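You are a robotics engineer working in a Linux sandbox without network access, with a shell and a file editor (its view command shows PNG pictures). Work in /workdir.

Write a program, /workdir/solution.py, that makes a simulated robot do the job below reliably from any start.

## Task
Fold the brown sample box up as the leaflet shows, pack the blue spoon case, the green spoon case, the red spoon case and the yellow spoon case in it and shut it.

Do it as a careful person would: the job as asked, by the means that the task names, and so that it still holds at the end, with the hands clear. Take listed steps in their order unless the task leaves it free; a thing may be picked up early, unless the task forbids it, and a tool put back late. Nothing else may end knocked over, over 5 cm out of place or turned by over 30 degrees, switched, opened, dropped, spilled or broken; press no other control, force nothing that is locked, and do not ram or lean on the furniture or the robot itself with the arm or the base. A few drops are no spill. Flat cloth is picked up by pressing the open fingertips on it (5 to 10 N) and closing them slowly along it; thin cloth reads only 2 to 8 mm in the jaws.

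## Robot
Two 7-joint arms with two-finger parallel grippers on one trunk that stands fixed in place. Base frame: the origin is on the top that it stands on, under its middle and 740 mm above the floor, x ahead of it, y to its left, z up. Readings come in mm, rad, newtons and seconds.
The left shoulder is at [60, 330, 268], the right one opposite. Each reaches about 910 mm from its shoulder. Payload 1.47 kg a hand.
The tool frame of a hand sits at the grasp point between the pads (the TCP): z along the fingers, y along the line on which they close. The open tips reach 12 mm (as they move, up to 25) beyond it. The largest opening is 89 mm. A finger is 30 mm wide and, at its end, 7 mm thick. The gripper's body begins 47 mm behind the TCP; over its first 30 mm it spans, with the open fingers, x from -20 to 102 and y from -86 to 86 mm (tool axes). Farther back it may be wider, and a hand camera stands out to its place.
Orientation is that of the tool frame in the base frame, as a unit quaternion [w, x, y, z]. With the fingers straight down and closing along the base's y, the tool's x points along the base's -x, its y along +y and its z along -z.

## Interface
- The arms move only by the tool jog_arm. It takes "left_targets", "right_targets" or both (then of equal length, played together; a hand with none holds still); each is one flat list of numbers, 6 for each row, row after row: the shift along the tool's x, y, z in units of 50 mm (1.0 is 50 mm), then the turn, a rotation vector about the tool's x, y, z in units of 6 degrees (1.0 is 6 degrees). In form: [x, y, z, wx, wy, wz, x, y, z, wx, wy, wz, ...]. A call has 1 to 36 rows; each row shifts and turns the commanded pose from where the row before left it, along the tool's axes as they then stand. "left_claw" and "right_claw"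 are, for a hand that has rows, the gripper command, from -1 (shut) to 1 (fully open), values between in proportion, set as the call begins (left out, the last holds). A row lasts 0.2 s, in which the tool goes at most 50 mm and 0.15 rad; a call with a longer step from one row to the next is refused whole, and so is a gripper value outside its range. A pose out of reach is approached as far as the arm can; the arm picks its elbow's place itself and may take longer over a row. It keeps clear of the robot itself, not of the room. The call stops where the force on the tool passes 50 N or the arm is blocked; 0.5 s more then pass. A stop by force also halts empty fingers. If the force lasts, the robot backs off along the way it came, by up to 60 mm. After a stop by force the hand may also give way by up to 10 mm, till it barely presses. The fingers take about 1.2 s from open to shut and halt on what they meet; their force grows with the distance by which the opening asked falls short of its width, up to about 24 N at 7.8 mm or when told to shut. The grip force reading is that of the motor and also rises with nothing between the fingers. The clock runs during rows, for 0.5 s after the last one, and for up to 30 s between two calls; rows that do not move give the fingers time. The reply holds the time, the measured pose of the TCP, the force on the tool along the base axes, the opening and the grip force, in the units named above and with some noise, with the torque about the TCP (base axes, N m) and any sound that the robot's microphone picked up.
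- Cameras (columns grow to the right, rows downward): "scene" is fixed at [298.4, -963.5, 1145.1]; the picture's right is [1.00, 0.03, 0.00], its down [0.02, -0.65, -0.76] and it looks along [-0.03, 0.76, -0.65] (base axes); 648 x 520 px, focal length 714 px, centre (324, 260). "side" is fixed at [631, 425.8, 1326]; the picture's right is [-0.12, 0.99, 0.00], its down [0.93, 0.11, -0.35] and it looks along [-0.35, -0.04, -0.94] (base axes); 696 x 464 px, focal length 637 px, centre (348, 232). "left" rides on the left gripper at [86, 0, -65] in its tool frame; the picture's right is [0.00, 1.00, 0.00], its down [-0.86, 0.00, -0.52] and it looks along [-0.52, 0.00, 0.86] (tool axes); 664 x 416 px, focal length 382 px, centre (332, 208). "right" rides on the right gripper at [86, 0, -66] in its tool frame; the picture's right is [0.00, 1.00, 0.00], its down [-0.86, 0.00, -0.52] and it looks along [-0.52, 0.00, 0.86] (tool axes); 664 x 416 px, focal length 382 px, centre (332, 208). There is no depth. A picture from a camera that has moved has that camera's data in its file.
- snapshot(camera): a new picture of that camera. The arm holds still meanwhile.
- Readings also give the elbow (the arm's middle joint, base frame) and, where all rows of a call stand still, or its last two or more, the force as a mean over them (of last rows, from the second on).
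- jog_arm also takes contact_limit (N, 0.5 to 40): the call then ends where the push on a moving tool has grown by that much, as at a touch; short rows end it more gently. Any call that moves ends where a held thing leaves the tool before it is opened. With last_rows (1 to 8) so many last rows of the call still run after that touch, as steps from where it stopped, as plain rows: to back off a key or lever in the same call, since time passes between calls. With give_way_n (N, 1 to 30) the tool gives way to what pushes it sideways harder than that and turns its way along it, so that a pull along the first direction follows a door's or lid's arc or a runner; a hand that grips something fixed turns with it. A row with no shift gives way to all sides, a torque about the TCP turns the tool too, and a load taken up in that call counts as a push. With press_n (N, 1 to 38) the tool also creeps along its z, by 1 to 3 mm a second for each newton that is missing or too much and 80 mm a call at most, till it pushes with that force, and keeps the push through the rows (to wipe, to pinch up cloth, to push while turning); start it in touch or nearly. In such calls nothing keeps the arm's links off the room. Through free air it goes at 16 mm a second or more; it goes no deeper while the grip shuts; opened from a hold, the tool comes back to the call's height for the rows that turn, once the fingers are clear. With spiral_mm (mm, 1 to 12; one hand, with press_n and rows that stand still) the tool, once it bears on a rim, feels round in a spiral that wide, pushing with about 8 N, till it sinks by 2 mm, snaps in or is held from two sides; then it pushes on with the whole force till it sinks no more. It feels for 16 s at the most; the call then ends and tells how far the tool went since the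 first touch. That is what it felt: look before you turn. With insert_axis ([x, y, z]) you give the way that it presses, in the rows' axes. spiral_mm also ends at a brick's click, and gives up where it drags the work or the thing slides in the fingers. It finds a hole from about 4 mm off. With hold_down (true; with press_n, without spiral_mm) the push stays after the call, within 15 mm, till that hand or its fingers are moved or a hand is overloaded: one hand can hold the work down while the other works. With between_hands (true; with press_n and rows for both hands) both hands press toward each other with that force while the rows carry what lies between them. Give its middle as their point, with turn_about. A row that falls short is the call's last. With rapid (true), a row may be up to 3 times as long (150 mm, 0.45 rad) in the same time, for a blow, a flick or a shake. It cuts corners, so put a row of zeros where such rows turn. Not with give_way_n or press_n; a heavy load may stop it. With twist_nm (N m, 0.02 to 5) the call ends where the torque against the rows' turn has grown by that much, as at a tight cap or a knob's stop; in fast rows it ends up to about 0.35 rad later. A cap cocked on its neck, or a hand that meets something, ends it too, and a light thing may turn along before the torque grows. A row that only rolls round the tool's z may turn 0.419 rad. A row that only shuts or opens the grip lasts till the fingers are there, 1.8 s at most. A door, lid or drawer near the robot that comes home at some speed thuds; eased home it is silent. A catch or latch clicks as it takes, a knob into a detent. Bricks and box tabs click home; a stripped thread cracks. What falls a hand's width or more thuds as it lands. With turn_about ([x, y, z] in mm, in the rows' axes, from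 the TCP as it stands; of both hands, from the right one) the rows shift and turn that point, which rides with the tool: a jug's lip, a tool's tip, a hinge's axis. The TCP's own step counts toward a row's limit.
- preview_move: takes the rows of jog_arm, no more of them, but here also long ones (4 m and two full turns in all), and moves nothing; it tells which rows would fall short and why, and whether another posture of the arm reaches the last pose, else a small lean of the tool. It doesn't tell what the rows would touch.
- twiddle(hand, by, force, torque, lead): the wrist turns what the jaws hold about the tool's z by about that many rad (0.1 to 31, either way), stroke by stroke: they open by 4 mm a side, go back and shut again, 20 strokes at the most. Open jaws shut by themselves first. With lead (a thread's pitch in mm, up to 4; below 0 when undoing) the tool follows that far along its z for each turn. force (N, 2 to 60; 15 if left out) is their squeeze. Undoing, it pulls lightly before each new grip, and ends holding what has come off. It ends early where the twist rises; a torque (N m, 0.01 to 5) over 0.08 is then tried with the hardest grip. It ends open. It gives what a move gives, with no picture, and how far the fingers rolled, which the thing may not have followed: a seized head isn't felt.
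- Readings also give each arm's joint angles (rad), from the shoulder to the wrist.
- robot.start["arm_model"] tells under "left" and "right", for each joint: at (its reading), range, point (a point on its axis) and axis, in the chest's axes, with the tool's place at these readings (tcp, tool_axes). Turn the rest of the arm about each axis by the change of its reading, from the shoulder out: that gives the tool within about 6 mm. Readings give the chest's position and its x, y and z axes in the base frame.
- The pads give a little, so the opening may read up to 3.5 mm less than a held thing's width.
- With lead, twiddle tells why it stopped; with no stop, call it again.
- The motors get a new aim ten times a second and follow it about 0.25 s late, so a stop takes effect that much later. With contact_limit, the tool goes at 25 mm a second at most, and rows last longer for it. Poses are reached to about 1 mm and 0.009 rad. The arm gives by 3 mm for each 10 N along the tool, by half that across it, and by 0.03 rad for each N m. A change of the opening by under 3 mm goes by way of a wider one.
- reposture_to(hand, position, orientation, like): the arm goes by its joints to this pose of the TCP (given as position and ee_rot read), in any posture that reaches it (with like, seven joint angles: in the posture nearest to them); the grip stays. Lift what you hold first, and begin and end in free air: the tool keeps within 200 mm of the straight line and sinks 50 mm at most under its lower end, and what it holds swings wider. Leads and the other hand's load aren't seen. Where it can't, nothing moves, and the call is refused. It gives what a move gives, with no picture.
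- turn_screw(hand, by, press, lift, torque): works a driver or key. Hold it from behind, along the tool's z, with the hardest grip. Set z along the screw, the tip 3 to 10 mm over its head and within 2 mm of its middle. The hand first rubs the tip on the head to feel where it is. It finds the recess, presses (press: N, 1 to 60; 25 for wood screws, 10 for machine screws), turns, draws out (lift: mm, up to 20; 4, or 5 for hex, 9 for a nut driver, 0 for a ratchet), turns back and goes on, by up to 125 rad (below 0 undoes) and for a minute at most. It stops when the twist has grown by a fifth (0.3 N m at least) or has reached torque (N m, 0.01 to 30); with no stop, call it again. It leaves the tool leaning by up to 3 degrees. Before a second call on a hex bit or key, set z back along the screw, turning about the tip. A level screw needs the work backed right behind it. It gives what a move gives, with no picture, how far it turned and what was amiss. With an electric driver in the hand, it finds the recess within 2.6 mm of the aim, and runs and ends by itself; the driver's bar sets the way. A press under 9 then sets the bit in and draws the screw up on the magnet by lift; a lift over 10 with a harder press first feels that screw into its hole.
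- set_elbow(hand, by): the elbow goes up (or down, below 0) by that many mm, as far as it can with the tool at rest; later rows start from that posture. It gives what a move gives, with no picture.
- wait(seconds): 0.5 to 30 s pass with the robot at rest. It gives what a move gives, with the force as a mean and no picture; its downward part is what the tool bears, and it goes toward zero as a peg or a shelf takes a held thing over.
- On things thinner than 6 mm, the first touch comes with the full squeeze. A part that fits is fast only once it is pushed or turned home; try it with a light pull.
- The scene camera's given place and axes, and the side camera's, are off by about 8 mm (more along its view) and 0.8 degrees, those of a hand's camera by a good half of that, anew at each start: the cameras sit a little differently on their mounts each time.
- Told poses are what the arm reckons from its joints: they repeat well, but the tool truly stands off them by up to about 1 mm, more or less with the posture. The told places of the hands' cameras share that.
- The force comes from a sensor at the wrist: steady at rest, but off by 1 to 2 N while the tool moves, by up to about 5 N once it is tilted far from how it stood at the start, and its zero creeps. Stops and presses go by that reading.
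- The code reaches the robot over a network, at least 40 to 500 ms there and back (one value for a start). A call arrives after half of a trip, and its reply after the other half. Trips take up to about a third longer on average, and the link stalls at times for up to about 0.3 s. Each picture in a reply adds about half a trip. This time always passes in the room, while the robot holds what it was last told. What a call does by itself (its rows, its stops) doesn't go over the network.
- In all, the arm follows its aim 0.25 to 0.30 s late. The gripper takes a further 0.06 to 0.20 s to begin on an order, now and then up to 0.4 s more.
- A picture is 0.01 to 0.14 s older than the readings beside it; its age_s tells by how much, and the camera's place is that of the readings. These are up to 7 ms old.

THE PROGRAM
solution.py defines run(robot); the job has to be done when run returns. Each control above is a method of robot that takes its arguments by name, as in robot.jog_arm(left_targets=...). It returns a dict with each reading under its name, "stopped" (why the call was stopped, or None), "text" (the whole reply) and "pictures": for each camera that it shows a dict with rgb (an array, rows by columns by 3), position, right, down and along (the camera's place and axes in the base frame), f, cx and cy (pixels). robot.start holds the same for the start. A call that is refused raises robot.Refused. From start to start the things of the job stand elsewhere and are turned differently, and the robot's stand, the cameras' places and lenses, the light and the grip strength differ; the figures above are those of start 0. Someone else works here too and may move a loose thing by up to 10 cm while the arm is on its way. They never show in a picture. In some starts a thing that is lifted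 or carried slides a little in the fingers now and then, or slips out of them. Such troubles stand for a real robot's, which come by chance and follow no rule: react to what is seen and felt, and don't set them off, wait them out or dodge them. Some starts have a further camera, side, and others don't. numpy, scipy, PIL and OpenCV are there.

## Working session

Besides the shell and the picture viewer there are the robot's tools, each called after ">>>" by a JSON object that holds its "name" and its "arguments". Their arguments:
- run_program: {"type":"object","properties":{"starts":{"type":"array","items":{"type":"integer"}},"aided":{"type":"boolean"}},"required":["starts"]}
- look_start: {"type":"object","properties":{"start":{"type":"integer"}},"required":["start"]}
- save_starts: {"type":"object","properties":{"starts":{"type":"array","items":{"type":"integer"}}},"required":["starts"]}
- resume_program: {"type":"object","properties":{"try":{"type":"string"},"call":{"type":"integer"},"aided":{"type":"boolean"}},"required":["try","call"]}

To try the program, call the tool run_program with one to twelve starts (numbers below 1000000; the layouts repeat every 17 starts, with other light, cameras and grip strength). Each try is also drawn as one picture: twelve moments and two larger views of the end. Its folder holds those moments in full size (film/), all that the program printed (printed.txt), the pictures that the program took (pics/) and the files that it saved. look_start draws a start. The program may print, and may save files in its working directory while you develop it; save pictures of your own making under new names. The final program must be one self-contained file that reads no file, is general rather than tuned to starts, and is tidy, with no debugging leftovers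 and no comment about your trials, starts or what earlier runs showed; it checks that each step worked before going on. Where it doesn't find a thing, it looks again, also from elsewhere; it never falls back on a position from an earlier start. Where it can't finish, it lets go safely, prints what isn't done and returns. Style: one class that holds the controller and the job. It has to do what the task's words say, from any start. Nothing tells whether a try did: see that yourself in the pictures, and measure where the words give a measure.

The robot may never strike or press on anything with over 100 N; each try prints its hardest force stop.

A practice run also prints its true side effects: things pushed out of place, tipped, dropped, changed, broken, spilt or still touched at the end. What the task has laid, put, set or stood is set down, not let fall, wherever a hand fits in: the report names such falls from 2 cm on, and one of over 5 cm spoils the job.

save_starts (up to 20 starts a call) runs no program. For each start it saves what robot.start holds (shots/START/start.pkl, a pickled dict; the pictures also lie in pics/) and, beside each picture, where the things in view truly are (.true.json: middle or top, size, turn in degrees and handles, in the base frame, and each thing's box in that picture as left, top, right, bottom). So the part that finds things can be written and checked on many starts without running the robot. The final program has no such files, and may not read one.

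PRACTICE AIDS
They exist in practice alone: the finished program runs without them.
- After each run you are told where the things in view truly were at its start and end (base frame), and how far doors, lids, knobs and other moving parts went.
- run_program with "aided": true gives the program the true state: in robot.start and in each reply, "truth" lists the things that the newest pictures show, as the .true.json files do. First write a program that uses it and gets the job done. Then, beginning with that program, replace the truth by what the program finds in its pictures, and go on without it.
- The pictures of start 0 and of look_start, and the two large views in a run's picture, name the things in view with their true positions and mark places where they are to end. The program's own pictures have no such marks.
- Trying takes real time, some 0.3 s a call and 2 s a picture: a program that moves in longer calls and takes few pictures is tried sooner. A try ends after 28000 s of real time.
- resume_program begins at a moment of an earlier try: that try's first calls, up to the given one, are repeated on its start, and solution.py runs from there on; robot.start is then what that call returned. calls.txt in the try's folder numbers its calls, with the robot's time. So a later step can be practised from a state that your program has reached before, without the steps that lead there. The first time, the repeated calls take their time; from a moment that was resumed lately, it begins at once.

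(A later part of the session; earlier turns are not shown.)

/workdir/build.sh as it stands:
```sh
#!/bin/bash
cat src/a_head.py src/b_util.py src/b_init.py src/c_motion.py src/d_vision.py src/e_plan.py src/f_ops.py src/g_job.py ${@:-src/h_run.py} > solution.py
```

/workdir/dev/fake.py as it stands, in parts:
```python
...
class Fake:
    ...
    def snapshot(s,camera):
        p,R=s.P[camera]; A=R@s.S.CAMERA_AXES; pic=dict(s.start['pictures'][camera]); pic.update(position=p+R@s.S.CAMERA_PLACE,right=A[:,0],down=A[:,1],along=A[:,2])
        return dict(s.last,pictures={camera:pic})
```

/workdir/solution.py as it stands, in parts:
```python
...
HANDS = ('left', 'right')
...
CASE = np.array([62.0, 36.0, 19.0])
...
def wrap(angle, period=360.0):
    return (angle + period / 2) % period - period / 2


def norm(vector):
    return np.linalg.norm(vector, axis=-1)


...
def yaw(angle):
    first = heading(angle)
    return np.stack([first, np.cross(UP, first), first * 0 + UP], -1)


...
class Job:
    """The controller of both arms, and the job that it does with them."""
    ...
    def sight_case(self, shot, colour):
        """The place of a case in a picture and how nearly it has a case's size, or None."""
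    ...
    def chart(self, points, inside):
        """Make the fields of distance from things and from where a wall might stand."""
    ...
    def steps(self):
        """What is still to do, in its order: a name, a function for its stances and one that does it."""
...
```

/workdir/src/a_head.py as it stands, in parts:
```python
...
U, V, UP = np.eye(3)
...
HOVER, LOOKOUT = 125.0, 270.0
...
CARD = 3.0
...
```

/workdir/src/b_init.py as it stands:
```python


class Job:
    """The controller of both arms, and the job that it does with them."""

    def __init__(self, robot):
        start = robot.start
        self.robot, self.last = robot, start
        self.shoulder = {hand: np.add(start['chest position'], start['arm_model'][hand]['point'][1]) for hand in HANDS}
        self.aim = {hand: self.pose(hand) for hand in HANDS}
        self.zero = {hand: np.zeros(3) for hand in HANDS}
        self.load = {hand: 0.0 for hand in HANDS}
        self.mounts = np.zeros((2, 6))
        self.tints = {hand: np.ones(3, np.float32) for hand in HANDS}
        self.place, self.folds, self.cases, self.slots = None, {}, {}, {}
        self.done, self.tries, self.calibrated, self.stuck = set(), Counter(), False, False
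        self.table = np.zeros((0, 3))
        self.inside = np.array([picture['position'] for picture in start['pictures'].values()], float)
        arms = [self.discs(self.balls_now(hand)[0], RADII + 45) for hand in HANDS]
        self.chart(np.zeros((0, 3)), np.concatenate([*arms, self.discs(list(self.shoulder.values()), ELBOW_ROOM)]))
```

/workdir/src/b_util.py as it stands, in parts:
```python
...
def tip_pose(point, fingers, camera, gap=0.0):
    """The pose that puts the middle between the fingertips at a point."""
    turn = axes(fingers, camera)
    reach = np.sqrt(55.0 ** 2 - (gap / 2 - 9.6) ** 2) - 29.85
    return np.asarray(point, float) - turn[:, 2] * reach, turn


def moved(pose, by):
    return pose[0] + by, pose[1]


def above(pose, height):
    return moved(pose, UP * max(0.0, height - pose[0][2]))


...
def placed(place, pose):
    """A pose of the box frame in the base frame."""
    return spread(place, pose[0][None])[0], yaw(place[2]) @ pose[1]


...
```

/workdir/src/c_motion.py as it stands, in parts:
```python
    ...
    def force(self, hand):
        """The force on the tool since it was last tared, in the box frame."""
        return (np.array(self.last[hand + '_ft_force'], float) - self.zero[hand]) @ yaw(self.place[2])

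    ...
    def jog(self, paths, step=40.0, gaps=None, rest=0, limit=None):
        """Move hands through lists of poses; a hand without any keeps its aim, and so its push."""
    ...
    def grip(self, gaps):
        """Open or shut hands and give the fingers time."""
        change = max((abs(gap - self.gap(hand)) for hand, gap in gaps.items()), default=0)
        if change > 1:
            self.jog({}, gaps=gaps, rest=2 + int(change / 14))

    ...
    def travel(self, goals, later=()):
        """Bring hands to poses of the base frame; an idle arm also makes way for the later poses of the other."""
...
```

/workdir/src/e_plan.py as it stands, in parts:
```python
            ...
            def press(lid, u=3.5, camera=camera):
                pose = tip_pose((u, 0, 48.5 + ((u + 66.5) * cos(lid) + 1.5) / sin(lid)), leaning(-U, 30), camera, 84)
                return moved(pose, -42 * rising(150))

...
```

```bash
cd /workdir && cat > dev/w.py <<'E'


import base64, pickle, sys, time, zlib, traceback
np.set_printoptions(precision=1, suppress=True, linewidth=250)
SH={'left front ear':'LFE','right front ear':'RFE','left back ear':'LBE','right back ear':'RBE','left side':'LS','right side':'RS','front wall':'FW','wall top':'WT','inner wall':'IW','back wall':'BW','lid':'LID','lid flap':'FL','left lid wing':'LW','right lid wing':'RW','flap':'FL','left wing':'LW','right wing':'RW'}
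LOG=open('log.txt','w')
def log(*a): print(*a,file=LOG,flush=True)
class Spy:
    def __init__(s,r): s.r=r; s.start=r.start; s.Refused=r.Refused; s.n=0; s.job=None; s.T={}; s.t=0
    def __getattr__(s,name):
        f=getattr(s.r,name)
        def call(**k):
            fr=sys._getframe(1); st=[]
            while fr and fr.f_code.co_name!='run':
                if fr.f_code.co_name not in('jog','go','nudge','<listcomp>','<genexpr>','attempt','follow','views'): st.append(fr.f_code.co_name)
                fr=fr.f_back
            s.n+=1
            try: o=f(**k)
            except s.Refused as e: log(s.n,'REFUSED',e); raise
            j=s.job; w='/'.join(list(dict.fromkeys(st[::-1]))[-3:])
            if name=='snapshot':
                for t in o.get('truth',[]): s.T[t['name']]=t
                s.seen={t['name'] for t in o.get('truth',[])}
                log(s.n,'snap',k['camera'],w)
            else:
                s.t=o['time_s']; pl=j.place if j.place is not None and 'survey' not in st else np.zeros(3); out=[]
                for h in HANDS:
                    mv=k.get('hand')==h or any(k.get(h+'_targets',[])) or h+'_claw' in k; F=(np.array(o[h+'_ft_force'])-j.zero[h])@yaw(pl[2])
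                    if mv: out.append('%s %s F%s g%.1f'%(h[0].upper(),(np.array(o[h+'_position'])-pl*(1,1,0))@yaw(pl[2]),F,o[h+'_finger_gap']))
                    elif norm(F)>4: out.append('%s F%s'%(h[0],F))
                snd=[l for l in o['text'].splitlines() if 'sound' in l.lower() or 'heard' in l.lower() or 'micro' in l.lower()]
                log(s.n,'%.0fs'%s.t,name[:3],w,*out,o['stopped'] or '',*snd)
            return o
        return call
class Dev(Job):
    def truth(s):
        T=s.robot.T; b=T.get('brown sample box')
        if not b: return ''
        tp=np.array([*b['centre'][:2],b['yaw']-90]); e=s.place-tp; e[2]=wrap(e[2],180); e=np.r_[(e*(1,1,0))@yaw(s.place[2])[:,:2],e[2]]
        return 'ERR %s tilt %s '%(e,b['tilt'])+' '.join(f"{SH[n[17:]]}={t['now']:.0f}" for n,t in T.items() if 'now' in t and n[17:] in SH and abs(t['now'])>.5)
    def fit(s,*a,**k):
        r=Job.fit(s,*a,**k); log('  FIT %.2f'%r,s.place,' '.join('%s=%.0f'%(SH.get(n,n),v) for n,v in s.folds.items() if abs(v)>.5 and n in SH)); t=s.truth()
        if t: log('  TRU',t)
        return r
    def spot_cases(s,shots,colours,*a,**k):
        r=Job.spot_cases(s,shots,colours,*a,**k)
        for c in colours:
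            t=s.robot.T.get(c+' spoon case'); si=[x[1] for x in (s.sight_case(sh,c) for sh in shots) if x]
            log('  CASE',c,s.cases.get(c) if c in r else None,np.array(si),'true',t and (t['centre'],t['yaw'],t['tilt']))
        return r
    def plan_move(s,steps):
        t=time.time(); r=Job.plan_move(s,steps); log('  MOVE',r[0],r[1][0],r[1][1][:,0],r[3][0],'->',r[3][-1],len(r[3]),r[4],'%.0fs'%(time.time()-t)); return r
    def attempt(s,steps):
        d={k:v for k,v in s.__dict__.items() if k not in('robot','field','ground','last')}
        pickle.dump(d,open('state%d.pkl'%s.robot.n,'wb')); log('== STEP',steps[0][0],'call',s.robot.n,'try',s.tries[steps[0][0]],'t %.0f'%s.robot.t,'real %.0f'%(time.time()-T0))
        if steps[0][0]==STOP: raise KeyboardInterrupt
        try: return Job.attempt(s,steps)
        except Trouble as e: log('!! TROUBLE',steps[0][0],e); raise
T0=time.time()
def run(robot):
    r=Spy(robot)
    if RESUME:
        j=Dev.__new__(Dev); j.__dict__.update(pickle.loads(zlib.decompress(base64.b64decode(RESUME)))); j.robot=r; j.last=robot.start; r.n=CALL
        if 'left_position' not in j.last or True: r.job=j; j.last=r.wait(seconds=.5)
        j.chart(j.things,np.zeros((0,3))); j.survey=lambda:None; exec(PATCH)
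    else: j=Dev(r)
    r.job=j
    try: j.run()
    except KeyboardInterrupt: print('stopped')
    except Exception: print(traceback.format_exc()[-1500:]); log(traceback.format_exc())
    log('END t %.0f'%r.t,'real %.0f'%(time.time()-T0))
E
cat > mk.py <<'E'
"""mk.py [stop=NAME] [from=RUN:CALL] [patch=CODE]: build solution.py with the dev wrapper"""
import sys,subprocess,base64,zlib
a=dict(x.split('=',1) for x in sys.argv[1:])
res,call='',0
if 'from' in a:
    run,call=a['from'].split(':'); res=base64.b64encode(zlib.compress(open(f'runs/{run}/state{call}.pkl','rb').read())).decode()
open('/tmp/opt.py','w').write(f"\n\nSTOP={a.get('stop')!r}\nCALL={call}\nPATCH={a.get('patch','')!r}\nRESUME={res!r}\n")
subprocess.run(['./build.sh','/tmp/opt.py','dev/w.py'])
E
python mk.py stop='left front ear'; python -c "import solution" && rm -f log.txt
```

```text
(no output)
```

>>> {"name": "run_program", "arguments": {"starts": [0,8], "aided": true}}

```text
start 0: the program ran to its end; ended at 243 s after 176 calls; force stops 0; side effects: none; picture: runs/044_start0/film.png
truly, at the start (base frame, mm): brown sample box middle [269.0, 130.0, 2.0], turned 102.0 degrees; blue spoon case middle [264.0, 371.0, 14.0], turned 82.0 degrees; brown sample box inside top [267.0, 130.0, 3.0], turned 102.0 degrees; green spoon case middle [282.0, 467.0, 14.0], turned 77.0 degrees; red spoon case middle [191.0, 384.0, 14.0], turned 75.0 degrees; yellow spoon case middle [209.0, 481.0, 14.0], turned 81.0 degrees; brown sample box left front ear middle [384.0, 38.0, 2.0], turned to -0.0 degrees (shut 90.0, open 0.0); brown sample box front wall middle [357.0, 150.0, 2.0], turned to -0.0 degrees (shut 90.0, open 0.0); brown sample box wall top middle [383.0, 156.0, 2.0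], turned to -0.0 degrees (shut 90.0, open 0.0); brown sample box inner wall middle [409.0, 161.0, 2.0], turned to -0.0 degrees (shut 90.0, open 0.0); brown sample box left side middle [293.0, 18.0, 2.0], turned to 0.0 degrees (shut 90.0, open 0.0); blue t-shirt middle [19.0, 701.0, 22.0], its own corners (two of the hem, then the upper outer ends) [[-140.0, 810.0, 40.0], [129.0, 801.0, 34.0], [176.0, 678.0, 20.0], [-119.0, 655.0, 36.0]], the middle of its top edge [54.0, 576.0, 44.0], 23% lying open; laundry basket middle [15.0, 700.0, 25.0], turned 90.0 degrees; brown sample box left back ear middle [206.0, -1.0, 2.0], turned to 0.0 degrees (shut 90.0, open 0.0); brown sample box right front ear middle [334.0, 263.0, 2.0], turned to -0.0 degrees (shut 90.0, open 0.0); brown sample box back wall middle [180.0, 111.0, 2.0], turned to -0.0 degrees (shut 90.0, open 0.0)
truly, at the end (base frame, mm): brown sample box middle [261.0, 56.0, 2.0], turned 91.0 degrees; blue spoon case middle [264.0, 371.0, 14.0], turned 82.0 degrees; brown sample box inside top [259.0, 56.0, 3.0], turned 91.0 degrees; green spoon case middle [282.0, 467.0, 14.0], turned 77.0 degrees; red spoon case middle [191.0, 384.0, 14.0], turned 75.0 degrees; yellow spoon case middle [209.0, 481.0, 14.0], turned 81.0 degrees; brown sample box right side middle [258.0, 151.0, 25.0], turned to 81.8 degrees (shut 90.0, open 0.0); brown sample box left side middle [263.0, -39.0, 25.0], turned to 82.0 degrees (shut 90.0, open 0.0); brown sample box right front ear middle [345.0, 170.0, 22.0], turned to -34.5 degrees (shut 90.0, open 0.0); brown sample box left front ear middle [351.0, -53.0, 23.0], turned to -34.8 degrees (shut 90.0, open 0.0); brown sample box front wall middle [351.0, 59.0, 2.0], turned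 to 0.1 degrees (shut 90.0, open 0.0); brown sample box wall top middle [378.0, 59.0, 2.0], turned to -0.2 degrees (shut 90.0, open 0.0); brown sample box right back ear middle [173.0, 164.0, 23.0], turned to -34.5 degrees (shut 90.0, open 0.0); brown sample box left back ear middle [179.0, -56.0, 23.0], turned to -34.8 degrees (shut 90.0, open 0.0); brown sample box inner wall middle [404.0, 60.0, 2.0], turned to 0.2 degrees (shut 90.0, open 0.0); brown sample box back wall middle [170.0, 54.0, 2.0], turned to -0.0 degrees (shut 90.0, open 0.0)
truly, parts that move: brown sample box left front ear turns from 90 (shut) to 0 (open) degrees: -0 at the start, -74.5 to 0.1 on the way, -34.8 at the end; brown sample box front wall turns from 90 (shut) to 0 (open) degrees: -0 at the start, -0 to 0.1 on the way, 0.1 at the end; brown sample box wall top turns from 90 (shut) to 0 (open) degrees: -0 at the start, -0.2 to -0 on the way, -0.2 at the end; brown sample box inner wall turns from 90 (shut) to 0 (open) degrees: -0 at the start, -0 to 0.2 on the way, 0.2 at the end; brown sample box left side turns from 90 (shut) to 0 (open) degrees: 0 at the start, 0 to 159.9 on the way, 82 at the end; brown sample box left back ear turns from 90 (shut) to 0 (open) degrees: 0 at the start, -74.5 to 0 on the way, -34.8 at the end; brown sample box right front ear turns from 90 (shut) to 0 (open) degrees: -0 at the start, -74.1 to -0 on the way, -34.5 at the end; brown sample box back wall turns from 90 (shut) to 0 (open) degrees: -0 at the start, -0 to 0.1 on the way, -0 at the end
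Trying the left side again: stopped in row 2 (right hand): the held thing left the tool; the commanded pose is now the measured one.
stopped

start 8: the program ran to its end; ended at 129 s after 89 calls; force stops 0; side effects: none; picture: runs/044_start8/film.png
truly, at the start (base frame, mm): brown sample box middle [64.0, -163.0, 2.0], turned -86.0 degrees; blue spoon case middle [104.0, -537.0, 14.0], turned 0.0 degrees; brown sample box inside top [66.0, -163.0, 3.0], turned -86.0 degrees; green spoon case middle [201.0, -542.0, 14.0], turned -5.0 degrees; red spoon case middle [108.0, -463.0, 14.0], turned -7.0 degrees; yellow spoon case middle [206.0, -469.0, 14.0], turned -1.0 degrees; box leaflet middle [492.0, -116.0, 133.0], turned -74.0 degrees; brown sample box lid flap middle [319.0, -145.0, 2.0], turned to 0.0 degrees (shut 90.0, open 0.0); brown sample box left lid wing middle [234.0, -46.0, 2.0], turned to 0.0 degrees (shut 90.0, open 0.0); brown sample box lid middle [239.0, -150.0, 2.0], turned to -0.0 degrees (shut 90.0, open 0.0); brown sample box right lid wing middle [249.0, -254.0, 2.0], turned to 0.0 degrees (shut 90.0, open 0.0); blue t-shirt middle [281.0, -750.0, 22.0], its own corners (two of the hem, then the upper outer ends) [[441.0, -860.0, 40.0], [171.0, -851.0, 34.0], [124.0, -728.0, 20.0], [419.0, -704.0, 36.0]], the middle of its top edge [247.0, -626.0, 44.0], 23% lying open; laundry basket middle [285.0, -750.0, 25.0], turned -90.0 degrees; brown sample box back wall middle [154.0, -157.0, 2.0], turned to -0.0 degrees (shut 90.0, open 0.0); brown sample box left back ear middle [145.0, -42.0, 2.0], turned to 0.0 degrees (shut 90.0, open 0.0); steel tray middle [155.0, -503.0, 6.0], turned -3.0 degrees
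truly, at the end (base frame, mm): brown sample box middle [64.0, -163.0, 2.0], turned -86.0 degrees; blue spoon case middle [104.0, -537.0, 14.0], turned 0.0 degrees; brown sample box inside top [66.0, -163.0, 3.0], turned -86.0 degrees; green spoon case middle [201.0, -542.0, 14.0], turned -5.0 degrees; red spoon case middle [108.0, -463.0, 14.0], turned -7.0 degrees; yellow spoon case middle [206.0, -469.0, 14.0], turned -1.0 degrees; steel tray middle [155.0, -503.0, 6.0], turned -3.0 degrees; blue t-shirt middle [281.0, -750.0, 22.0], its own corners (two of the hem, then the upper outer ends) [[441.0, -860.0, 40.0], [171.0, -851.0, 34.0], [124.0, -728.0, 20.0], [419.0, -704.0, 36.0]], the middle of its top edge [247.0, -626.0, 44.0], 23% lying open; laundry basket middle [285.0, -750.0, 25.0], turned -90.0 degrees; brown sample box right back ear middle [162.0, -271.0, 2.0], turned to 0.0 degrees (shut 90.0, open 0.0); brown sample box right lid wing middle [249.0, -254.0, 2.0], turned to 0.0 degrees (shut 90.0, open 0.0); brown sample box right side middle [72.0, -278.0, 2.0], turned to 0.0 degrees (shut 90.0, open 0.0); brown sample box right front ear middle [-20.0, -285.0, 2.0], turned to -0.0 degrees (shut 90.0, open 0.0)
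truly, parts that move: brown sample box lid flap turns from 90 (shut) to 0 (open) degrees: 0 at the start, 0 to 0 on the way, 0 at the end; brown sample box left lid wing turns from 90 (shut) to 0 (open) degrees: 0 at the start, 0 to 0 on the way, 0 at the end; brown sample box lid turns from 90 (shut) to 0 (open) degrees: -0 at the start, -0 to -0 on the way, -0 at the end; brown sample box right lid wing turns from 90 (shut) to 0 (open) degrees: 0 at the start, 0 to 0 on the way, 0 at the end; brown sample box back wall turns from 90 (shut) to 0 (open) degrees: -0 at the start, -0 to -0 on the way, -0 at the end; brown sample box left back ear turns from 90 (shut) to 0 (open) degrees: 0 at the start, 0 to 0 on the way, 0 at the end; brown sample box right back ear turns from 90 (shut) to 0 (open) degrees: 0 at the start, 0 to 0 on the way, 0 at the end; brown sample box left side turns from 90 (shut) to 0 (open) degrees: 0 at the start, 0 to 0 on the way, 0 at the end
Not done: left side, right side, left front ear, left back ear, right front ear, right back ear, front wall, left wing, right wing, flap, blue, green, red, yellow, back wall, lid (a case is nowhere to be seen: green).
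```

```bash
cd /workdir && grep -v "snap\|survey" runs/044_start0/log.txt | cut -c1-190 | head -150
```

```text
  FIT 0.36 [268.4 128.9  12.4] 
  TRU ERR [-0.8 -1.   0.4] tilt 0 
  CASE blue None [38.6 49.4 38.8 43.6] true ([264.0, 371.0, 14.0], 82.0, 0)
  CASE green [284.9 459.8  78.1] [29.4  5.8  4.7] true ([282.0, 467.0, 14.0], 77.0, 0)
  CASE red [196.2 379.2  75.3] [10.6] true ([191.0, 384.0, 14.0], 75.0, 0)
  CASE yellow None [39.5 29.7 38.3] true ([209.0, 481.0, 14.0], 81.0, 0)
60 REFUSED it found no way there; nothing moved
  FIT 0.68 [269.6 131.3  12.4] 
  TRU ERR [0.9 1.1 0.4] tilt 0 
  CASE blue None [38.3 48.9 38.4 42.9] true ([264.0, 371.0, 14.0], 82.0, 0)
  CASE green [284.3 467.2  77.9] [28.8  4.2  3.3] true ([282.0, 467.0, 14.0], 77.0, 0)
  CASE red [193.3 384.9  75.1] [9.1] true ([191.0, 384.0, 14.0], 75.0, 0)
  CASE yellow None [39.2 28.4 37.7] true ([209.0, 481.0, 14.0], 81.0, 0)
  CASE blue None [] true ([264.0, 371.0, 14.0], 82.0, 0)
  CASE yellow None [] true ([209.0, 481.0, 14.0], 81.0, 0)
  CASE blue None [29.5] true ([264.0, 371.0, 14.0], 82.0, 0)
  CASE yellow [208.7 481.8  81.5] [4.3] true ([209.0, 481.0, 14.0], 81.0, 0)
  CASE blue None [34.7] true ([264.0, 371.0, 14.0], 82.0, 0)
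  CASE blue None [29.4] true ([264.0, 371.0, 14.0], 82.0, 0)
  CASE blue [265.7 369.4  82.3] [7.] true ([264.0, 371.0, 14.0], 82.0, 0)
== STEP left side call 76 try 0 t 84 real 119
  MOVE right [105.    0.   24.2] [ 0. -1.  0.] [269.6 131.3  12.4] -> [244.6  31.3   2.4] 5 True 5s
77 92s jog move_box/grip L [205.8 332.7 270.4] F[ 0.   0.2 -0.4] g0.0 R [-63.9  33.5 269.7] F[-0.1 -0.6  0. ] g60.4 
78 98s rep move_box/travel R [104.6  -0.  124.9] F[-0.2 -0.5  0.3] g60.4 
  FIT 1.00 [268.7 129.3  12.3] 
  TRU ERR [-0.4 -0.6  0.3] tilt 0 
80 99s jog move_box/press/descend R [104.6  -0.2 124.5] F[-0.1 -0.2  0. ] g60.4 
81 103s jog move_box/press/descend R [104.8   0.   32. ] F[ 0.2 -0.2  0.3] g60.4 
82 105s jog move_box/press R [104.7   0.1  26.1] F[-0.1  0.   0.2] g60.4 
83 106s jog move_box/press/bear R [104.6  -0.   25.2] F[-0.2 -0.5  0.3] g60.4 
84 108s jog move_box/press/bear R [104.9   0.2  23.6] F[-0.2 -1.1  2.6] g60.4 
85 109s jog move_box/press/bear R [104.9   0.2  23.6] F[-0.7 -0.9  2.5] g60.4 
86 110s jog move_box/press/bear R [105.    0.2  23.5] F[-1.  -1.4  4.4] g60.4 
87 111s jog move_box/press/bear R [105.2   0.2  23.3] F[-1.6 -2.3  6.3] g60.7 
88 112s jog move_box/press/bear R [105.6   0.6  23.4] F[-2.  -2.9  8. ] g61.1 
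89 113s jog move_box/press/bear R [105.7   0.7  23.3] F[-2.4 -2.   9.4] g61.7 
90 114s jog move_box/press/bear R [105.7   0.7  23.3] F[-2.4 -2.2  9.4] g61.7 
91 115s jog move_box/press/bear R [105.8   0.6  23.1] F[-2.6 -2.6 11. ] g62.0 
92 118s jog move_box R [ 66.4 -80.6  23.4] F[0.7 3.4 8.6] g61.1 
93 118s jog move_box/bear R [106.5   4.1  23.4] F[0.2 3.5 8.5] g61.1 
94 120s jog move_box/bear R [106.5   4.1  23.2] F[-0.3  2.2 11. ] g61.7 
95 120s jog move_box R [105.4 -19.6  22.7] F[0.2 4.1 9.6] g61.7 
96 122s jog move_box/bear R [106.3   5.3  22.7] F[0.3 4.2 9.8] g61.7 
97 123s jog move_box/bear R [106.4   5.3  22.5] F[ 0.1  3.3 12.3] g62.4 
98 124s jog move_box/let_go R [104.7  -0.5  24. ] F[ 0.4 -0.2  0.5] g60.4 stopped in row 2 (right hand): the held thing left the tool; the commanded pose is now the measured one
!! TROUBLE left side stopped in row 2 (right hand): the held thing left the tool; the commanded pose is now the measured one
99 125s jog withdraw/let_go R [104.5  -0.5  34.1] F[-0.1  0.   0.3] g60.4 
100 126s jog withdraw/let_go/rise R [104.5  -0.6 125. ] F[ 0.4 -0.4  0. ] g60.4 
  FIT 0.29 [260.3  31.9   1. ] 
  TRU ERR [ -0.1 -26.1  -0. ] tilt 0 
105 133s rep find_box/travel R [ -4.8  90.2 269.8] F[ 0.2 -0.1 -0.3] g60.4 
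  FIT 0.77 [259.8  58.7   0.3] 
  TRU ERR [-0.2  0.7 -0.7] tilt 0 
== STEP left side call 106 try 1 t 133 real 199
107 136s jog crease/begin/grip L [141.8 440.9 270.4] F[ 0.3 -0.1 -0.5] g0.0 R [ -9.1  91.3 269.8] F[ 0.4 -0.  -0.3] g0.0 
108 138s rep crease/begin/travel R [  31.7 -152.8  124.9] F[ 0.2 -0.2  0.1] g0.0 
109 141s rep crease/begin/travel L [ 31.8  55.  125. ] F[0.4 0.2 0.1] g0.0 
  FIT 0.98 [261.6  58.8   0.5] 
  TRU ERR [ 1.6  0.8 -0.5] tilt 0 
112 142s jog crease/press/descend L [ 31.9  54.4 125.1] F[0.5 0.2 0.1] g0.0 
113 146s jog crease/press/descend L [32.1 53.9 32.7] F[ 0.2 -0.1 -0.2] g0.0 
114 148s jog crease/press L [32.4 53.7 27.6] F[-0.8  1.   2.7] g0.0 
115 150s jog crease/press/bear L [32.4 53.7 27.2] F[-0.8  2.3  7.2] g0.0 
116 151s jog crease/press/bear L [32.3 53.8 26.9] F[-3.4  3.6 14.5] g0.0 
117 152s jog crease/press/bear L [32.4 53.8 26.8] F[-4.3  5.  18.6] g0.0 
118 153s jog crease/press/bear L [32.4 53.8 26.7] F[-5.7  5.5 22.5] g0.0 
119 154s jog crease/press/bear L [32.4 53.7 26.7] F[-5.1  5.5 22.5] g0.0 
120 155s jog crease/press/bear L [32.5 53.7 26.6] F[-6.2  6.5 26.8] g0.0 
  FIT 0.96 [260.9  57.9   0.7] 
  TRU ERR [ 0.9 -0.1 -0.3] tilt 0 
122 156s jog crease/prise/descend l F[-6.1  6.4 26.7] R [  32.6 -150.6  124.8] F[-0.  -0.2  0.2] g0.0 
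123 161s jog crease/prise/descend l F[-5.5  6.2 26.2] R [  32.1 -150.7   29.2] F[ 0.1 -0.  -0.2] g0.0 
124 163s jog crease/prise l F[-5.5  5.6 25.7] R [  32.5 -150.6   24.4] F[-0.2 -0.1  0.3] g0.0 
125 164s jog crease/prise l F[-5.2  5.6 25.7] R [  32.5 -150.5   24.3] F[-0.7 -0.6  2.7] g0.0 
126 166s jog crease/prise l F[-5.1  5.6 25.6] R [  32.9 -144.8   24.3] F[-0.3 -2.   3.5] g0.0 
127 168s jog crease/prise l F[-5.2  5.8 25.3] R [  32.9 -144.1   24.5] F[ 0.  -7.5  5.5] g0.0 
128 169s jog crease/prise l F[-5.1  5.9 25.2] R [  32.9 -143.9   24.5] F[ 0.4 -9.5  6.2] g0.0 
129 170s jog crease/prise l F[-5.1  6.1 25.1] R [  32.9 -143.7   24.5] F[  0.6 -11.4   6.7] g0.0 
130 171s jog crease/prise l F[-5.1  6.1 25.4] R [  32.7 -143.2   28. ] F[ 3.5 -9.  -0.8] g0.0 
131 173s jog crease/prise l F[-4.8  6.4 25.7] R [  32.2 -141.6   34.8] F[  3.4 -12.3  -1. ] g0.0 
132 175s jog crease/prise l F[-4.8  6.4 25.6] R [  32.1 -137.3   45.1] F[  1.4 -13.    1.9] g0.0 
133 175s jog crease/prise l F[-4.6  6.  25.2] R [  32.7 -141.7   56.6] F[-0.  -0.2 -0.1] g0.0 
134 176s jog crease/prise l F[-4.6  6.2 25.1] R [  32.1 -153.2   70. ] F[-0.2  0.3 -0.9] g0.0 
135 184s jog crease l F[-4.4  6.1 25.3] R [ 33.6 -63.7  42.4] F[ -3.3 -13.2  22.7] g0.0 
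136 185s jog crease l F[-4.2  5.8 25.3] r F[-1.7 -7.  13.8] 
137 186s jog crease l F[-4.2  6.2 25.3] R [ 31.7 -61.7  92.4] F[ 0.3  0.1 -0.1] g0.0 
138 187s jog crease/settle/let_go L [33.1 57.2 29.3] F[ 0.3 -0.4 -0.2] g0.0 R [ 32.4 -61.2 102.8] F[ 0.1 -0.1 -0.2] g0.0 
139 189s jog settle/let_go/rise L [ 33.2  58.  124. ] F[ 0.1  0.7 -0.1] g0.0 R [ 31.9 -60.6 125.2] F[ 0.1  0.1 -0.5] g0.0 
  FIT 0.94 [261.3  58.9   0.2] LS=84 LFE=-35 LBE=-37
  TRU ERR [ 0.3 -0.1  0.2] tilt 0 LS=82 LBE=-35 LFE=-35
== STEP right side call 141 try 0 t 189 real 290
142 191s rep crease/begin/travel L [ 32.3 152.8 125. ] F[-0.4  0.1  0. ] g0.0 
143 192s rep crease/begin/travel R [ 31.9 -54.9 124.7] F[-0.1  0.1 -0.2] g0.0 
  FIT 0.99 [262.1  59.2   0.3] LS=83 LFE=-35 LBE=-35
  TRU ERR [1.1 0.1 0.3] tilt 0 LS=82 LBE=-35 LFE=-35
146 193s jog crease/press/descend R [ 31.5 -55.1 124.7] F[ 0.2 -0.  -0.3] g0.0 
147 198s jog crease/press/descend R [ 32.3 -53.9  33.1] F[-0.1  0.1  0.1] g0.0 
148 200s jog crease/press R [ 31.8 -54.2  27.3] F[-0.8 -0.4  2.7] g0.0 
149 201s jog crease/press/bear R [ 31.8 -54.2  27. ] F[-1.2 -0.9  5.7] g0.0 
150 202s jog crease/press/bear R [ 31.8 -54.2  26.8] F[-2.2 -1.9  7.8] g0.0 
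151 204s jog crease/press/bear R [ 32.  -54.2  26.7] F[-3.7 -3.5 13.2] g0.0 
152 205s jog crease/press/bear R [ 32.1 -54.2  26.6] F[-4.4 -4.5 15.7] g0.0 
153 206s jog crease/press/bear R [ 32.2 -54.1  26.5] F[-5.  -4.9 18.5] g0.0 
154 207s jog crease/press/bear R [ 32.3 -54.   26.4] F[-5.8 -6.  21.2] g0.0 
155 208s jog crease/press/bear R [ 32.4 -53.9  26.4] F[-6.3 -6.6 23.8] g0.0 
156 209s jog crease/press/bear R [ 32.5 -53.8  26.3] F[-6.9 -7.4 26.4] g0.0 
  FIT 1.00 [262.1  60.4   0.1] LS=83 LFE=-35 LBE=-35
  TRU ERR [1.1 1.4 0.1] tilt 0 LS=82 LBE=-35 LFE=-35
158 210s jog crease/prise/descend L [ 31.1 150.4 125.2] F[-0.  -0.1 -0.2] g0.0 r F[-6.9 -7.4 26.1] 
159 215s jog crease/prise/descend L [ 31.5 150.3  28.5] F[ 0.   0.1 -0.3] g0.0 r F[-6.4 -6.6 25.2] 
160 217s jog crease/prise L [ 31.6 150.   24.7] F[-0.2  0.5  1.3] g0.0 r F[-5.9 -6.5 25.3] 
161 219s jog crease/prise L [ 31.8 145.2  24.5] F[-0.7  2.6  3.9] g0.0 r F[-5.7 -6.  25.1] 
162 221s jog crease/prise L [ 31.7 143.9  24.7] F[0.5 8.9 5.4] g0.0 r F[-5.7 -5.8 24.7] 
163 222s jog crease/prise L [ 31.7 143.5  24.7] F[ 0.9 12.   5.9] g0.0 r F[-5.5 -5.8 24.9] 
164 223s jog crease/prise L [ 31.6 143.1  24.7] F[ 3.2 13.   5.1] g0.0 r F[-5.6 -5.8 24.9] 
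165 225s jog crease/prise L [ 30.2 142.4  28.8] F[ 2.9 13.1 -0.1] g0.0 r F[-5.2 -6.6 25.1] 
166 226s jog crease/prise L [ 30.1 140.7  37.1] F[ 2.  12.9 -0.4] g0.0 r F[-5.2 -6.8 25.2] 
167 228s jog crease/prise L [ 30.3 136.5  46.4] F[ 1.7 14.1  2.9] g0.0 r F[-5.2 -6.9 25.3] 
168 229s jog crease/prise L [ 31.5 141.5  57.4] F[-0.2 -0.2 -0.3] g0.0 r F[-5.1 -6.6 24.7] 
169 230s jog crease/prise L [ 31.3 152.6  69.3] F[-0.3  0.2 -0.1] g0.0 r F[-5.1 -6.7 25.1] 
170 238s jog crease L [33.2 64.6 41.7] F[-3.  16.4 25.2] g0.0 r F[-4.3 -8.1 25.1] 
171 238s jog crease l F[ 0.3  9.6 13.9] r F[-4.1 -8.2 25.3] 
172 240s jog crease L [31.8 61.4 92.9] F[-0.3  0.3 -0.1] g0.0 r F[-3.9 -7.9 24.6] 
173 241s jog crease/settle/let_go L [ 31.2  61.6 103. ] F[ 0.   0.2 -0.1] g0.0 R [ 33.  -57.   27.3] F[0.7 0.7 4.1] g0.0 
174 242s jog settle/let_go/rise L [ 31.5  61.5 125. ] F[-0.4  0.3  0. ] g0.0 R [ 32.  -58.2 124. ] F[-0.2  0.2  0.1] g0.0 
  FIT 0.99 [261.9  56.8   1.3] LS=82 LFE=-35 LBE=-36 RS=83 RFE=-34 RBE=-35
  TRU ERR [0.9 0.8 0.3] tilt 0 LS=82 LBE=-35 LFE=-35 RS=82 RBE=-34 RFE=-34
== STEP left front ear call 176 try 0 t 242 real 384
END t 242 real 384
```

```bash
cd /workdir && python - <<'E'
import re
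s=open('mk.py').read()
s=s.replace("res,call='',0","res,call='',0\nif a.get('patch','').endswith('.py'): a['patch']=open(a['patch']).read()")
open('mk.py','w').write(s)
s=open('dev/w.py').read()
s=s.replace("j.survey=lambda:None; exec(PATCH)\n    else: j=Dev(r)\n    r.job=j\n    try: j.run()","j.survey=lambda:None\n    else: j=Dev(r)\n    r.job=j\n    try: exec(PATCH,{**globals(),'j':j,'r':r}); j.run()")
open('dev/w.py','w').write(s)
E
cat > dev/x1.py <<'E'
def tru():
    r.snapshot(camera='scene'); b=r.T['brown sample box']; return np.array([*b['centre'][:2],b['yaw']-90])
h='right'
j.place=tru()
j.travel({h:placed(j.place,above(tip_pose((0,0,CARD),-UP,-V,60),HOVER))})
for gap,N,step,u in ((60,13,14,0),(60,22,14,0),(60,13,6,0),(30,13,14,0),(60,13,14,105)):
    pose=tip_pose((u,0,CARD),-UP,-V,gap); j.grip({h:gap}); j.press(h,pose,N)
    for d in ((0,-60,0),(0,60,-15),(0,0,15)):
        p0=tru(); pose=moved(pose,UP*(j.aim[h][0]-pose[0])); goal=j.place+d
        j.jog({h:[placed(j.place+np.multiply(d,k/4),pose) for k in range(1,5)]},step=step); j.place=goal
        log('XX',gap,N,step,u,d,tru()-p0,j.force(h),j.gap(h))
    j.jog({h:[moved(j.aim[h],12*UP)]},gaps={h:gap+8},step=5)
    j.place=tru()
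raise KeyboardInterrupt
E
python mk.py from=044_start0:76 patch=dev/x1.py
```

```text
(no output)
```

>>> {"name": "resume_program", "arguments": {"try": "044_start0", "call": 76, "aided": true}}

```text
start 0: the program ran to its end; ended at 116 s after 15 calls; force stops 0; side effects: sample box is still touched; picture: runs/045_start0/film.png
truly, at the start (base frame, mm): brown sample box middle [269.0, 130.0, 2.0], turned 102.0 degrees; blue spoon case middle [264.0, 371.0, 14.0], turned 82.0 degrees; brown sample box inside top [267.0, 130.0, 3.0], turned 102.0 degrees; green spoon case middle [282.0, 467.0, 14.0], turned 77.0 degrees; red spoon case middle [191.0, 384.0, 14.0], turned 75.0 degrees; yellow spoon case middle [209.0, 481.0, 14.0], turned 81.0 degrees; brown sample box left front ear middle [384.0, 38.0, 2.0], turned to -0.0 degrees (shut 90.0, open 0.0); brown sample box front wall middle [357.0, 150.0, 2.0], turned to -0.0 degrees (shut 90.0, open 0.0); brown sample box wall top middle [383.0, 156.0, 2.0], turned to -0.0 degrees (shut 90.0, open 0.0); brown sample box inner wall middle [409.0, 161.0, 2.0], turned to -0.0 degrees (shut 90.0, open 0.0); brown sample box left side middle [293.0, 18.0, 2.0], turned to 0.0 degrees (shut 90.0, open 0.0); blue t-shirt middle [19.0, 701.0, 22.0], its own corners (two of the hem, then the upper outer ends) [[-140.0, 810.0, 40.0], [129.0, 801.0, 34.0], [176.0, 678.0, 20.0], [-119.0, 655.0, 36.0]], the middle of its top edge [54.0, 576.0, 44.0], 23% lying open; laundry basket middle [15.0, 700.0, 25.0], turned 90.0 degrees; brown sample box left back ear middle [206.0, -1.0, 2.0], turned to 0.0 degrees (shut 90.0, open 0.0); brown sample box right front ear middle [334.0, 263.0, 2.0],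 turned to -0.0 degrees (shut 90.0, open 0.0); brown sample box back wall middle [180.0, 111.0, 2.0], turned to -0.0 degrees (shut 90.0, open 0.0)
truly, at the end (base frame, mm): brown sample box middle [271.0, 116.0, 2.0], turned 102.0 degrees; blue spoon case middle [264.0, 371.0, 14.0], turned 82.0 degrees; brown sample box inside top [269.0, 116.0, 3.0], turned 102.0 degrees; green spoon case middle [282.0, 467.0, 14.0], turned 77.0 degrees; red spoon case middle [191.0, 384.0, 14.0], turned 75.0 degrees; yellow spoon case middle [209.0, 481.0, 14.0], turned 81.0 degrees; brown sample box back wall middle [182.0, 98.0, 2.0], turned to 0.0 degrees (shut 90.0, open 0.0); brown sample box front wall middle [359.0, 135.0, 2.0], turned to 0.0 degrees (shut 90.0, open 0.0); brown sample box right side middle [247.0, 229.0, 2.0], turned to 0.1 degrees (shut 90.0, open 0.0); brown sample box left side middle [295.0, 4.0, 2.0], turned to 0.1 degrees (shut 90.0, open 0.0); brown sample box wall top middle [385.0, 141.0, 2.0], turned to -0.0 degrees (shut 90.0, open 0.0); brown sample box right back ear middle [159.0, 210.0, 2.0], turned to 0.2 degrees (shut 90.0, open 0.0); brown sample box inner wall middle [411.0, 146.0, 2.0], turned to -0.0 degrees (shut 90.0, open 0.0); brown sample box left back ear middle [207.0, -15.0, 2.0], turned to 0.1 degrees (shut 90.0, open 0.0); brown sample box right front ear middle [337.0, 248.0, 2.0], turned to 0.1 degrees (shut 90.0, open 0.0); brown sample box left front ear middle [385.0, 23.0, 2.0], turned to 0.0 degrees (shut 90.0, open 0.0)
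truly, parts that move: brown sample box left front ear turns from 90 (shut) to 0 (open) degrees: -0 at the start, -0 to -0 on the way, 0 at the end; brown sample box front wall turns from 90 (shut) to 0 (open) degrees: -0 at the start, -0 to -0 on the way, 0 at the end; brown sample box wall top turns from 90 (shut) to 0 (open) degrees: -0 at the start, -0 to -0 on the way, -0 at the end; brown sample box inner wall turns from 90 (shut) to 0 (open) degrees: -0 at the start, -0 to -0 on the way, -0 at the end; brown sample box left side turns from 90 (shut) to 0 (open) degrees: 0 at the start, 0 to 0.1 on the way, 0.1 at the end; brown sample box left back ear turns from 90 (shut) to 0 (open) degrees: 0 at the start, 0 to 0.1 on the way, 0.1 at the end; brown sample box right front ear turns from 90 (shut) to 0 (open) degrees: -0 at the start, -0 to 0.1 on the way, 0.1 at the end; brown sample box back wall turns from 90 (shut) to 0 (open) degrees: -0 at the start, -0 to -0 on the way, 0 at the end
Traceback (most recent call last):
  File "solution.py", line 1535, in run
    try: exec(PATCH,{**globals(),'j':j,'r':r}); j.run()
         ~~~~^^^^^^^^^^^^^^^^^^^^^^^^^^^^^^^^^
  File "<string>", line 10, in <module>
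  File "solution.py", line 298, in jog
    self.arrive({hand: path[-1] for hand, path in paths.items()})
    ~~~~~~~~~~~^^^^^^^^^^^^^^^^^^^^^^^^^^^^^^^^^^^^^^^^^^^^^^^^^^
  File "solution.py", line 310, in arrive
    raise Trouble(trouble)
<run_path>.Trouble: stopped in row 4 (right hand): the held thing left the tool; the commanded pose is now the measured one
```

```bash
cd /workdir && cut -c1-190 runs/045_start0/log.txt | head -30; cat dev/e1[0-9].py | grep -n -i "drag" | head
```

```text
77 93s wai  
78 snap scene <module>/tru
79 99s rep <module>/travel R [  0.2   0.4 125.2] F[-0.4 -0.4 -0.2] g60.4 
80 100s jog <module>/press/descend 
81 104s jog <module>/press/descend R [ 0.3 -0.2 31.7] F[ 0.1 -0.1 -0.1] g60.4 
82 106s jog <module>/press R [ 0.1 -0.5 25.5] F[ 0.6 -0.1  0.1] g60.4 
83 108s jog <module>/press/bear R [ 0.  -0.4 24.7] F[0.  0.2 0.2] g60.4 
84 109s jog <module>/press/bear R [ 0.1 -0.1 23.8] F[0.  0.1 0.5] g60.4 
85 110s jog <module>/press/bear R [ 0.2 -0.  23.7] F[ 0.  -0.4  2.7] g60.4 
86 111s jog <module>/press/bear R [ 0.3  0.  23.6] F[-0.3 -1.6  4.8] g60.4 
87 112s jog <module>/press/bear R [ 0.5 -0.  23.4] F[-0.8 -2.3  6.8] g60.7 
88 113s jog <module>/press/bear R [ 0.7 -0.2 23.1] F[-1.7 -2.7  8.7] g61.1 
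89 114s jog <module>/press/bear R [ 0.6 -0.1 23. ] F[-1.  -3.8 10.6] g61.7 
90 snap scene <module>/tru
91 116s jog <module> R [ -2.8 -13.   24.1] F[0.1 0.2 1.4] g60.4 stopped in row 4 (right hand): the held thing left the tool; the commanded pose is now the measured one
Traceback (most recent call last):
  File "solution.py", line 1535, in run
    try: exec(PATCH,{**globals(),'j':j,'r':r}); j.run()
         ~~~~^^^^^^^^^^^^^^^^^^^^^^^^^^^^^^^^^
  File "<string>", line 10, in <module>
  File "solution.py", line 298, in jog
    self.arrive({hand: path[-1] for hand, path in paths.items()})
    ~~~~~~~~~~~^^^^^^^^^^^^^^^^^^^^^^^^^^^^^^^^^^^^^^^^^^^^^^^^^^
  File "solution.py", line 310, in arrive
    raise Trouble(trouble)
<run_path>.Trouble: stopped in row 4 (right hand): the held thing left the tool; the commanded pose is now the measured one

END t 116 real 156
66:    b.rel('right',[-50,0,0],step=5); truth(b,('scene','left','right'),'drag')
```

```bash
cd /workdir && cat > dev/x1.py <<'E'
def tru():
    r.snapshot(camera='scene'); b=r.T['brown sample box']; return np.array([*b['centre'][:2],b['yaw']-90])
h='right'
j.place=tru()
j.travel({h:placed(j.place,above(tip_pose((0,0,CARD),-UP,-V,60),HOVER))})
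for gap,N,step,u in ((88.8,13,14,0),(88.8,7,14,0),(88.8,22,14,0),(88.8,13,14,-175),(88.8,13,14,115),(0,13,14,0),(0,13,14,116.5)):
  try:
    pose=tip_pose((u,0,CARD),-UP,-V,gap); j.grip({h:gap}); j.press(h,pose,N)
    for d in ((0,-50,0),(0,50,-15),(0,0,15)):
        p0=tru(); pose=moved(pose,UP*(j.aim[h][0]-pose[0])); goal=j.place+d
        j.jog({h:[placed(j.place+np.multiply(d,k/4),pose) for k in range(1,5)]},step=step); j.place=goal
        log('XX',gap,N,step,u,d,tru()-p0,j.force(h),j.gap(h),j.last[h+'_torque'])
  except Trouble as e: log('XX',gap,N,step,u,e)
  try: j.jog({h:[moved(j.aim[h],12*UP)]},step=5)
  except Trouble as e: log('XX up',e); j.jog({h:[moved(j.aim[h],12*UP)]},step=5)
  j.place=tru()
raise KeyboardInterrupt
E
python mk.py from=044_start0:76 patch=dev/x1.py
```

```text
(no output)
```

>>> {"name": "resume_program", "arguments": {"try": "044_start0", "call": 76, "aided": true}}

```text
start 0: the program did not end by itself; ended at 230 s after 132 calls; force stops 1, the hardest at 50 N; side effects: none; picture: runs/046_start0/film.png
truly, at the start (base frame, mm): brown sample box middle [269.0, 130.0, 2.0], turned 102.0 degrees; blue spoon case middle [264.0, 371.0, 14.0], turned 82.0 degrees; brown sample box inside top [267.0, 130.0, 3.0], turned 102.0 degrees; green spoon case middle [282.0, 467.0, 14.0], turned 77.0 degrees; red spoon case middle [191.0, 384.0, 14.0], turned 75.0 degrees; yellow spoon case middle [209.0, 481.0, 14.0], turned 81.0 degrees; brown sample box left front ear middle [384.0, 38.0, 2.0], turned to -0.0 degrees (shut 90.0, open 0.0); brown sample box front wall middle [357.0, 150.0, 2.0], turned to -0.0 degrees (shut 90.0, open 0.0); brown sample box wall top middle [383.0, 156.0, 2.0], turned to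 -0.0 degrees (shut 90.0, open 0.0); brown sample box inner wall middle [409.0, 161.0, 2.0], turned to -0.0 degrees (shut 90.0, open 0.0); brown sample box left side middle [293.0, 18.0, 2.0], turned to 0.0 degrees (shut 90.0, open 0.0); blue t-shirt middle [19.0, 701.0, 22.0], its own corners (two of the hem, then the upper outer ends) [[-140.0, 810.0, 40.0], [129.0, 801.0, 34.0], [176.0, 678.0, 20.0], [-119.0, 655.0, 36.0]], the middle of its top edge [54.0, 576.0, 44.0], 23% lying open; laundry basket middle [15.0, 700.0, 25.0], turned 90.0 degrees; brown sample box left back ear middle [206.0, -1.0, 2.0], turned to 0.0 degrees (shut 90.0, open 0.0); brown sample box right front ear middle [334.0, 263.0, 2.0], turned to -0.0 degrees (shut 90.0, open 0.0); brown sample box back wall middle [180.0, 111.0, 2.0], turned to -0.0 degrees (shut 90.0, open 0.0)
truly, at the end (base frame, mm): brown sample box middle [292.0, 81.0, 2.0], turned 92.0 degrees; blue spoon case middle [264.0, 371.0, 14.0], turned 82.0 degrees; brown sample box inside top [290.0, 81.0, 4.0], turned 92.0 degrees; green spoon case middle [282.0, 467.0, 14.0], turned 77.0 degrees; red spoon case middle [191.0, 384.0, 14.0], turned 75.0 degrees; yellow spoon case middle [209.0, 481.0, 14.0], turned 81.0 degrees; brown sample box wall top middle [409.0, 85.0, 1.0], turned to -1.4 degrees (shut 90.0, open 0.0); brown sample box front wall middle [382.0, 84.0, 2.0], turned to -1.1 degrees (shut 90.0, open 0.0); brown sample box inner wall middle [436.0, 86.0, 0.0], turned to -1.4 degrees (shut 90.0, open 0.0); brown sample box left front ear middle [389.0, -30.0, 3.0], turned to 0.3 degrees (shut 90.0, open 0.0); brown sample box right front ear middle [380.0, 199.0, 3.0], turned to 0.1 degrees (shut 90.0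, open 0.0); brown sample box left side middle [296.0, -34.0, 2.0], turned to 0.5 degrees (shut 90.0, open 0.0); brown sample box right side middle [288.0, 196.0, 2.0], turned to 0.4 degrees (shut 90.0, open 0.0); brown sample box back wall middle [202.0, 78.0, 2.0], turned to -0.2 degrees (shut 90.0, open 0.0); brown sample box left back ear middle [207.0, -37.0, 2.0], turned to 0.4 degrees (shut 90.0, open 0.0); brown sample box right back ear middle [198.0, 193.0, 2.0], turned to 0.5 degrees (shut 90.0, open 0.0)
truly, parts that move: brown sample box left front ear turns from 90 (shut) to 0 (open) degrees: -0 at the start, -0 to 0.4 on the way, 0.3 at the end; brown sample box front wall turns from 90 (shut) to 0 (open) degrees: -0 at the start, -4.6 to 0.3 on the way, -1.1 at the end; brown sample box wall top turns from 90 (shut) to 0 (open) degrees: -0 at the start, -4.2 to -0 on the way, -1.4 at the end; brown sample box inner wall turns from 90 (shut) to 0 (open) degrees: -0 at the start, -4.1 to -0 on the way, -1.4 at the end; brown sample box left side turns from 90 (shut) to 0 (open) degrees: 0 at the start, 0 to 0.6 on the way, 0.5 at the end; brown sample box left back ear turns from 90 (shut) to 0 (open) degrees: 0 at the start, 0 to 0.4 on the way, 0.4 at the end; brown sample box right front ear turns from 90 (shut) to 0 (open) degrees: -0 at the start, -0 to 0.1 on the way, 0.1 at the end; brown sample box back wall turns from 90 (shut) to 0 (open) degrees: -0 at the start, -0.6 to 0.1 on the way, -0.2 at the end
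stopped
```

```bash
cd /workdir && grep XX runs/046_start0/log.txt | cut -c1-190
```

```text
XX 88.8 13 14 0 (0, -50, 0) [  3. -35.  -1.] [0.7 2.5 7.1] 89.8 [0.01, -0.01, 0.04]
XX 88.8 13 14 0 (0, 50, -15) [ 0. 34. -4.] [ 0.5 -3.1  7. ] 91.1 [0.04, 0.07, 0.01]
XX 88.8 13 14 0 (0, 0, 15) [0. 0. 0.] [0.  0.2 5.9] 90.8 [0.06, 0.1, -0.16]
XX up stopped in row 3 (right hand): the held thing left the tool; the commanded pose is now the measured one
XX 88.8 7 14 0 (0, -50, 0) [  2. -30.   0.] [0.4 2.1 4.4] 88.8 [0.05, 0.05, -0.03]
XX 88.8 7 14 0 (0, 50, -15) [ 2. 36. -3.] [ 0.4 -3.3  7.1] 89.1 [0.08, 0.04, 0.0]
XX 88.8 7 14 0 (0, 0, 15) [0. 0. 0.] [-0.4  0.1  5.4] 89.1 [0.07, 0.02, -0.14]
XX 88.8 22 14 0 (0, -50, 0) [  3. -38.   0.] [-0.2  4.2 10.1] 91.1 [0.03, 0.06, -0.02]
XX 88.8 22 14 0 (0, 50, -15) [ 2. 36. -3.] [ 0.8 -4.2 11. ] 91.7 [0.04, 0.05, 0.09]
XX 88.8 22 14 0 (0, 0, 15) [0. 0. 0.] [-0.4  0.1  8.2] 91.7 [0.06, 0.04, -0.18]
XX up stopped in row 3 (right hand): the held thing left the tool; the commanded pose is now the measured one
XX 88.8 13 14 -175 (0, -50, 0) [  0. -28.   2.] [0.2 3.9 7.7] 89.8 [0.02, -0.01, 0.02]
XX 88.8 13 14 -175 stopped in row 4 (right hand): the force on the tool passed its limit at 50 N (the readings are from after the stop); the commanded pose is now the measured one
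XX 88.8 13 14 115 (0, -50, 0) [  5. -42.  -3.] [0.4 2.3 5.1] 90.1 [0.0, 0.21, -0.08]
XX 88.8 13 14 115 (0, 50, -15) [ 1. 20. -3.] [ 0.7 -2.6  6.7] 89.8 [0.01, 0.24, 0.15]
XX 88.8 13 14 115 (0, 0, 15) [3. 9. 9.] [-0.9 -3.7  6.9] 89.8 [0.01, 0.24, 0.06]
XX 0 13 14 0 stopped in row 3 (right hand): the held thing left the tool; the commanded pose is now the measured one
XX 0 13 14 116.5 the right hand stayed 10 mm short of its aim
XX up the right hand stayed 9 mm short of its aim
```

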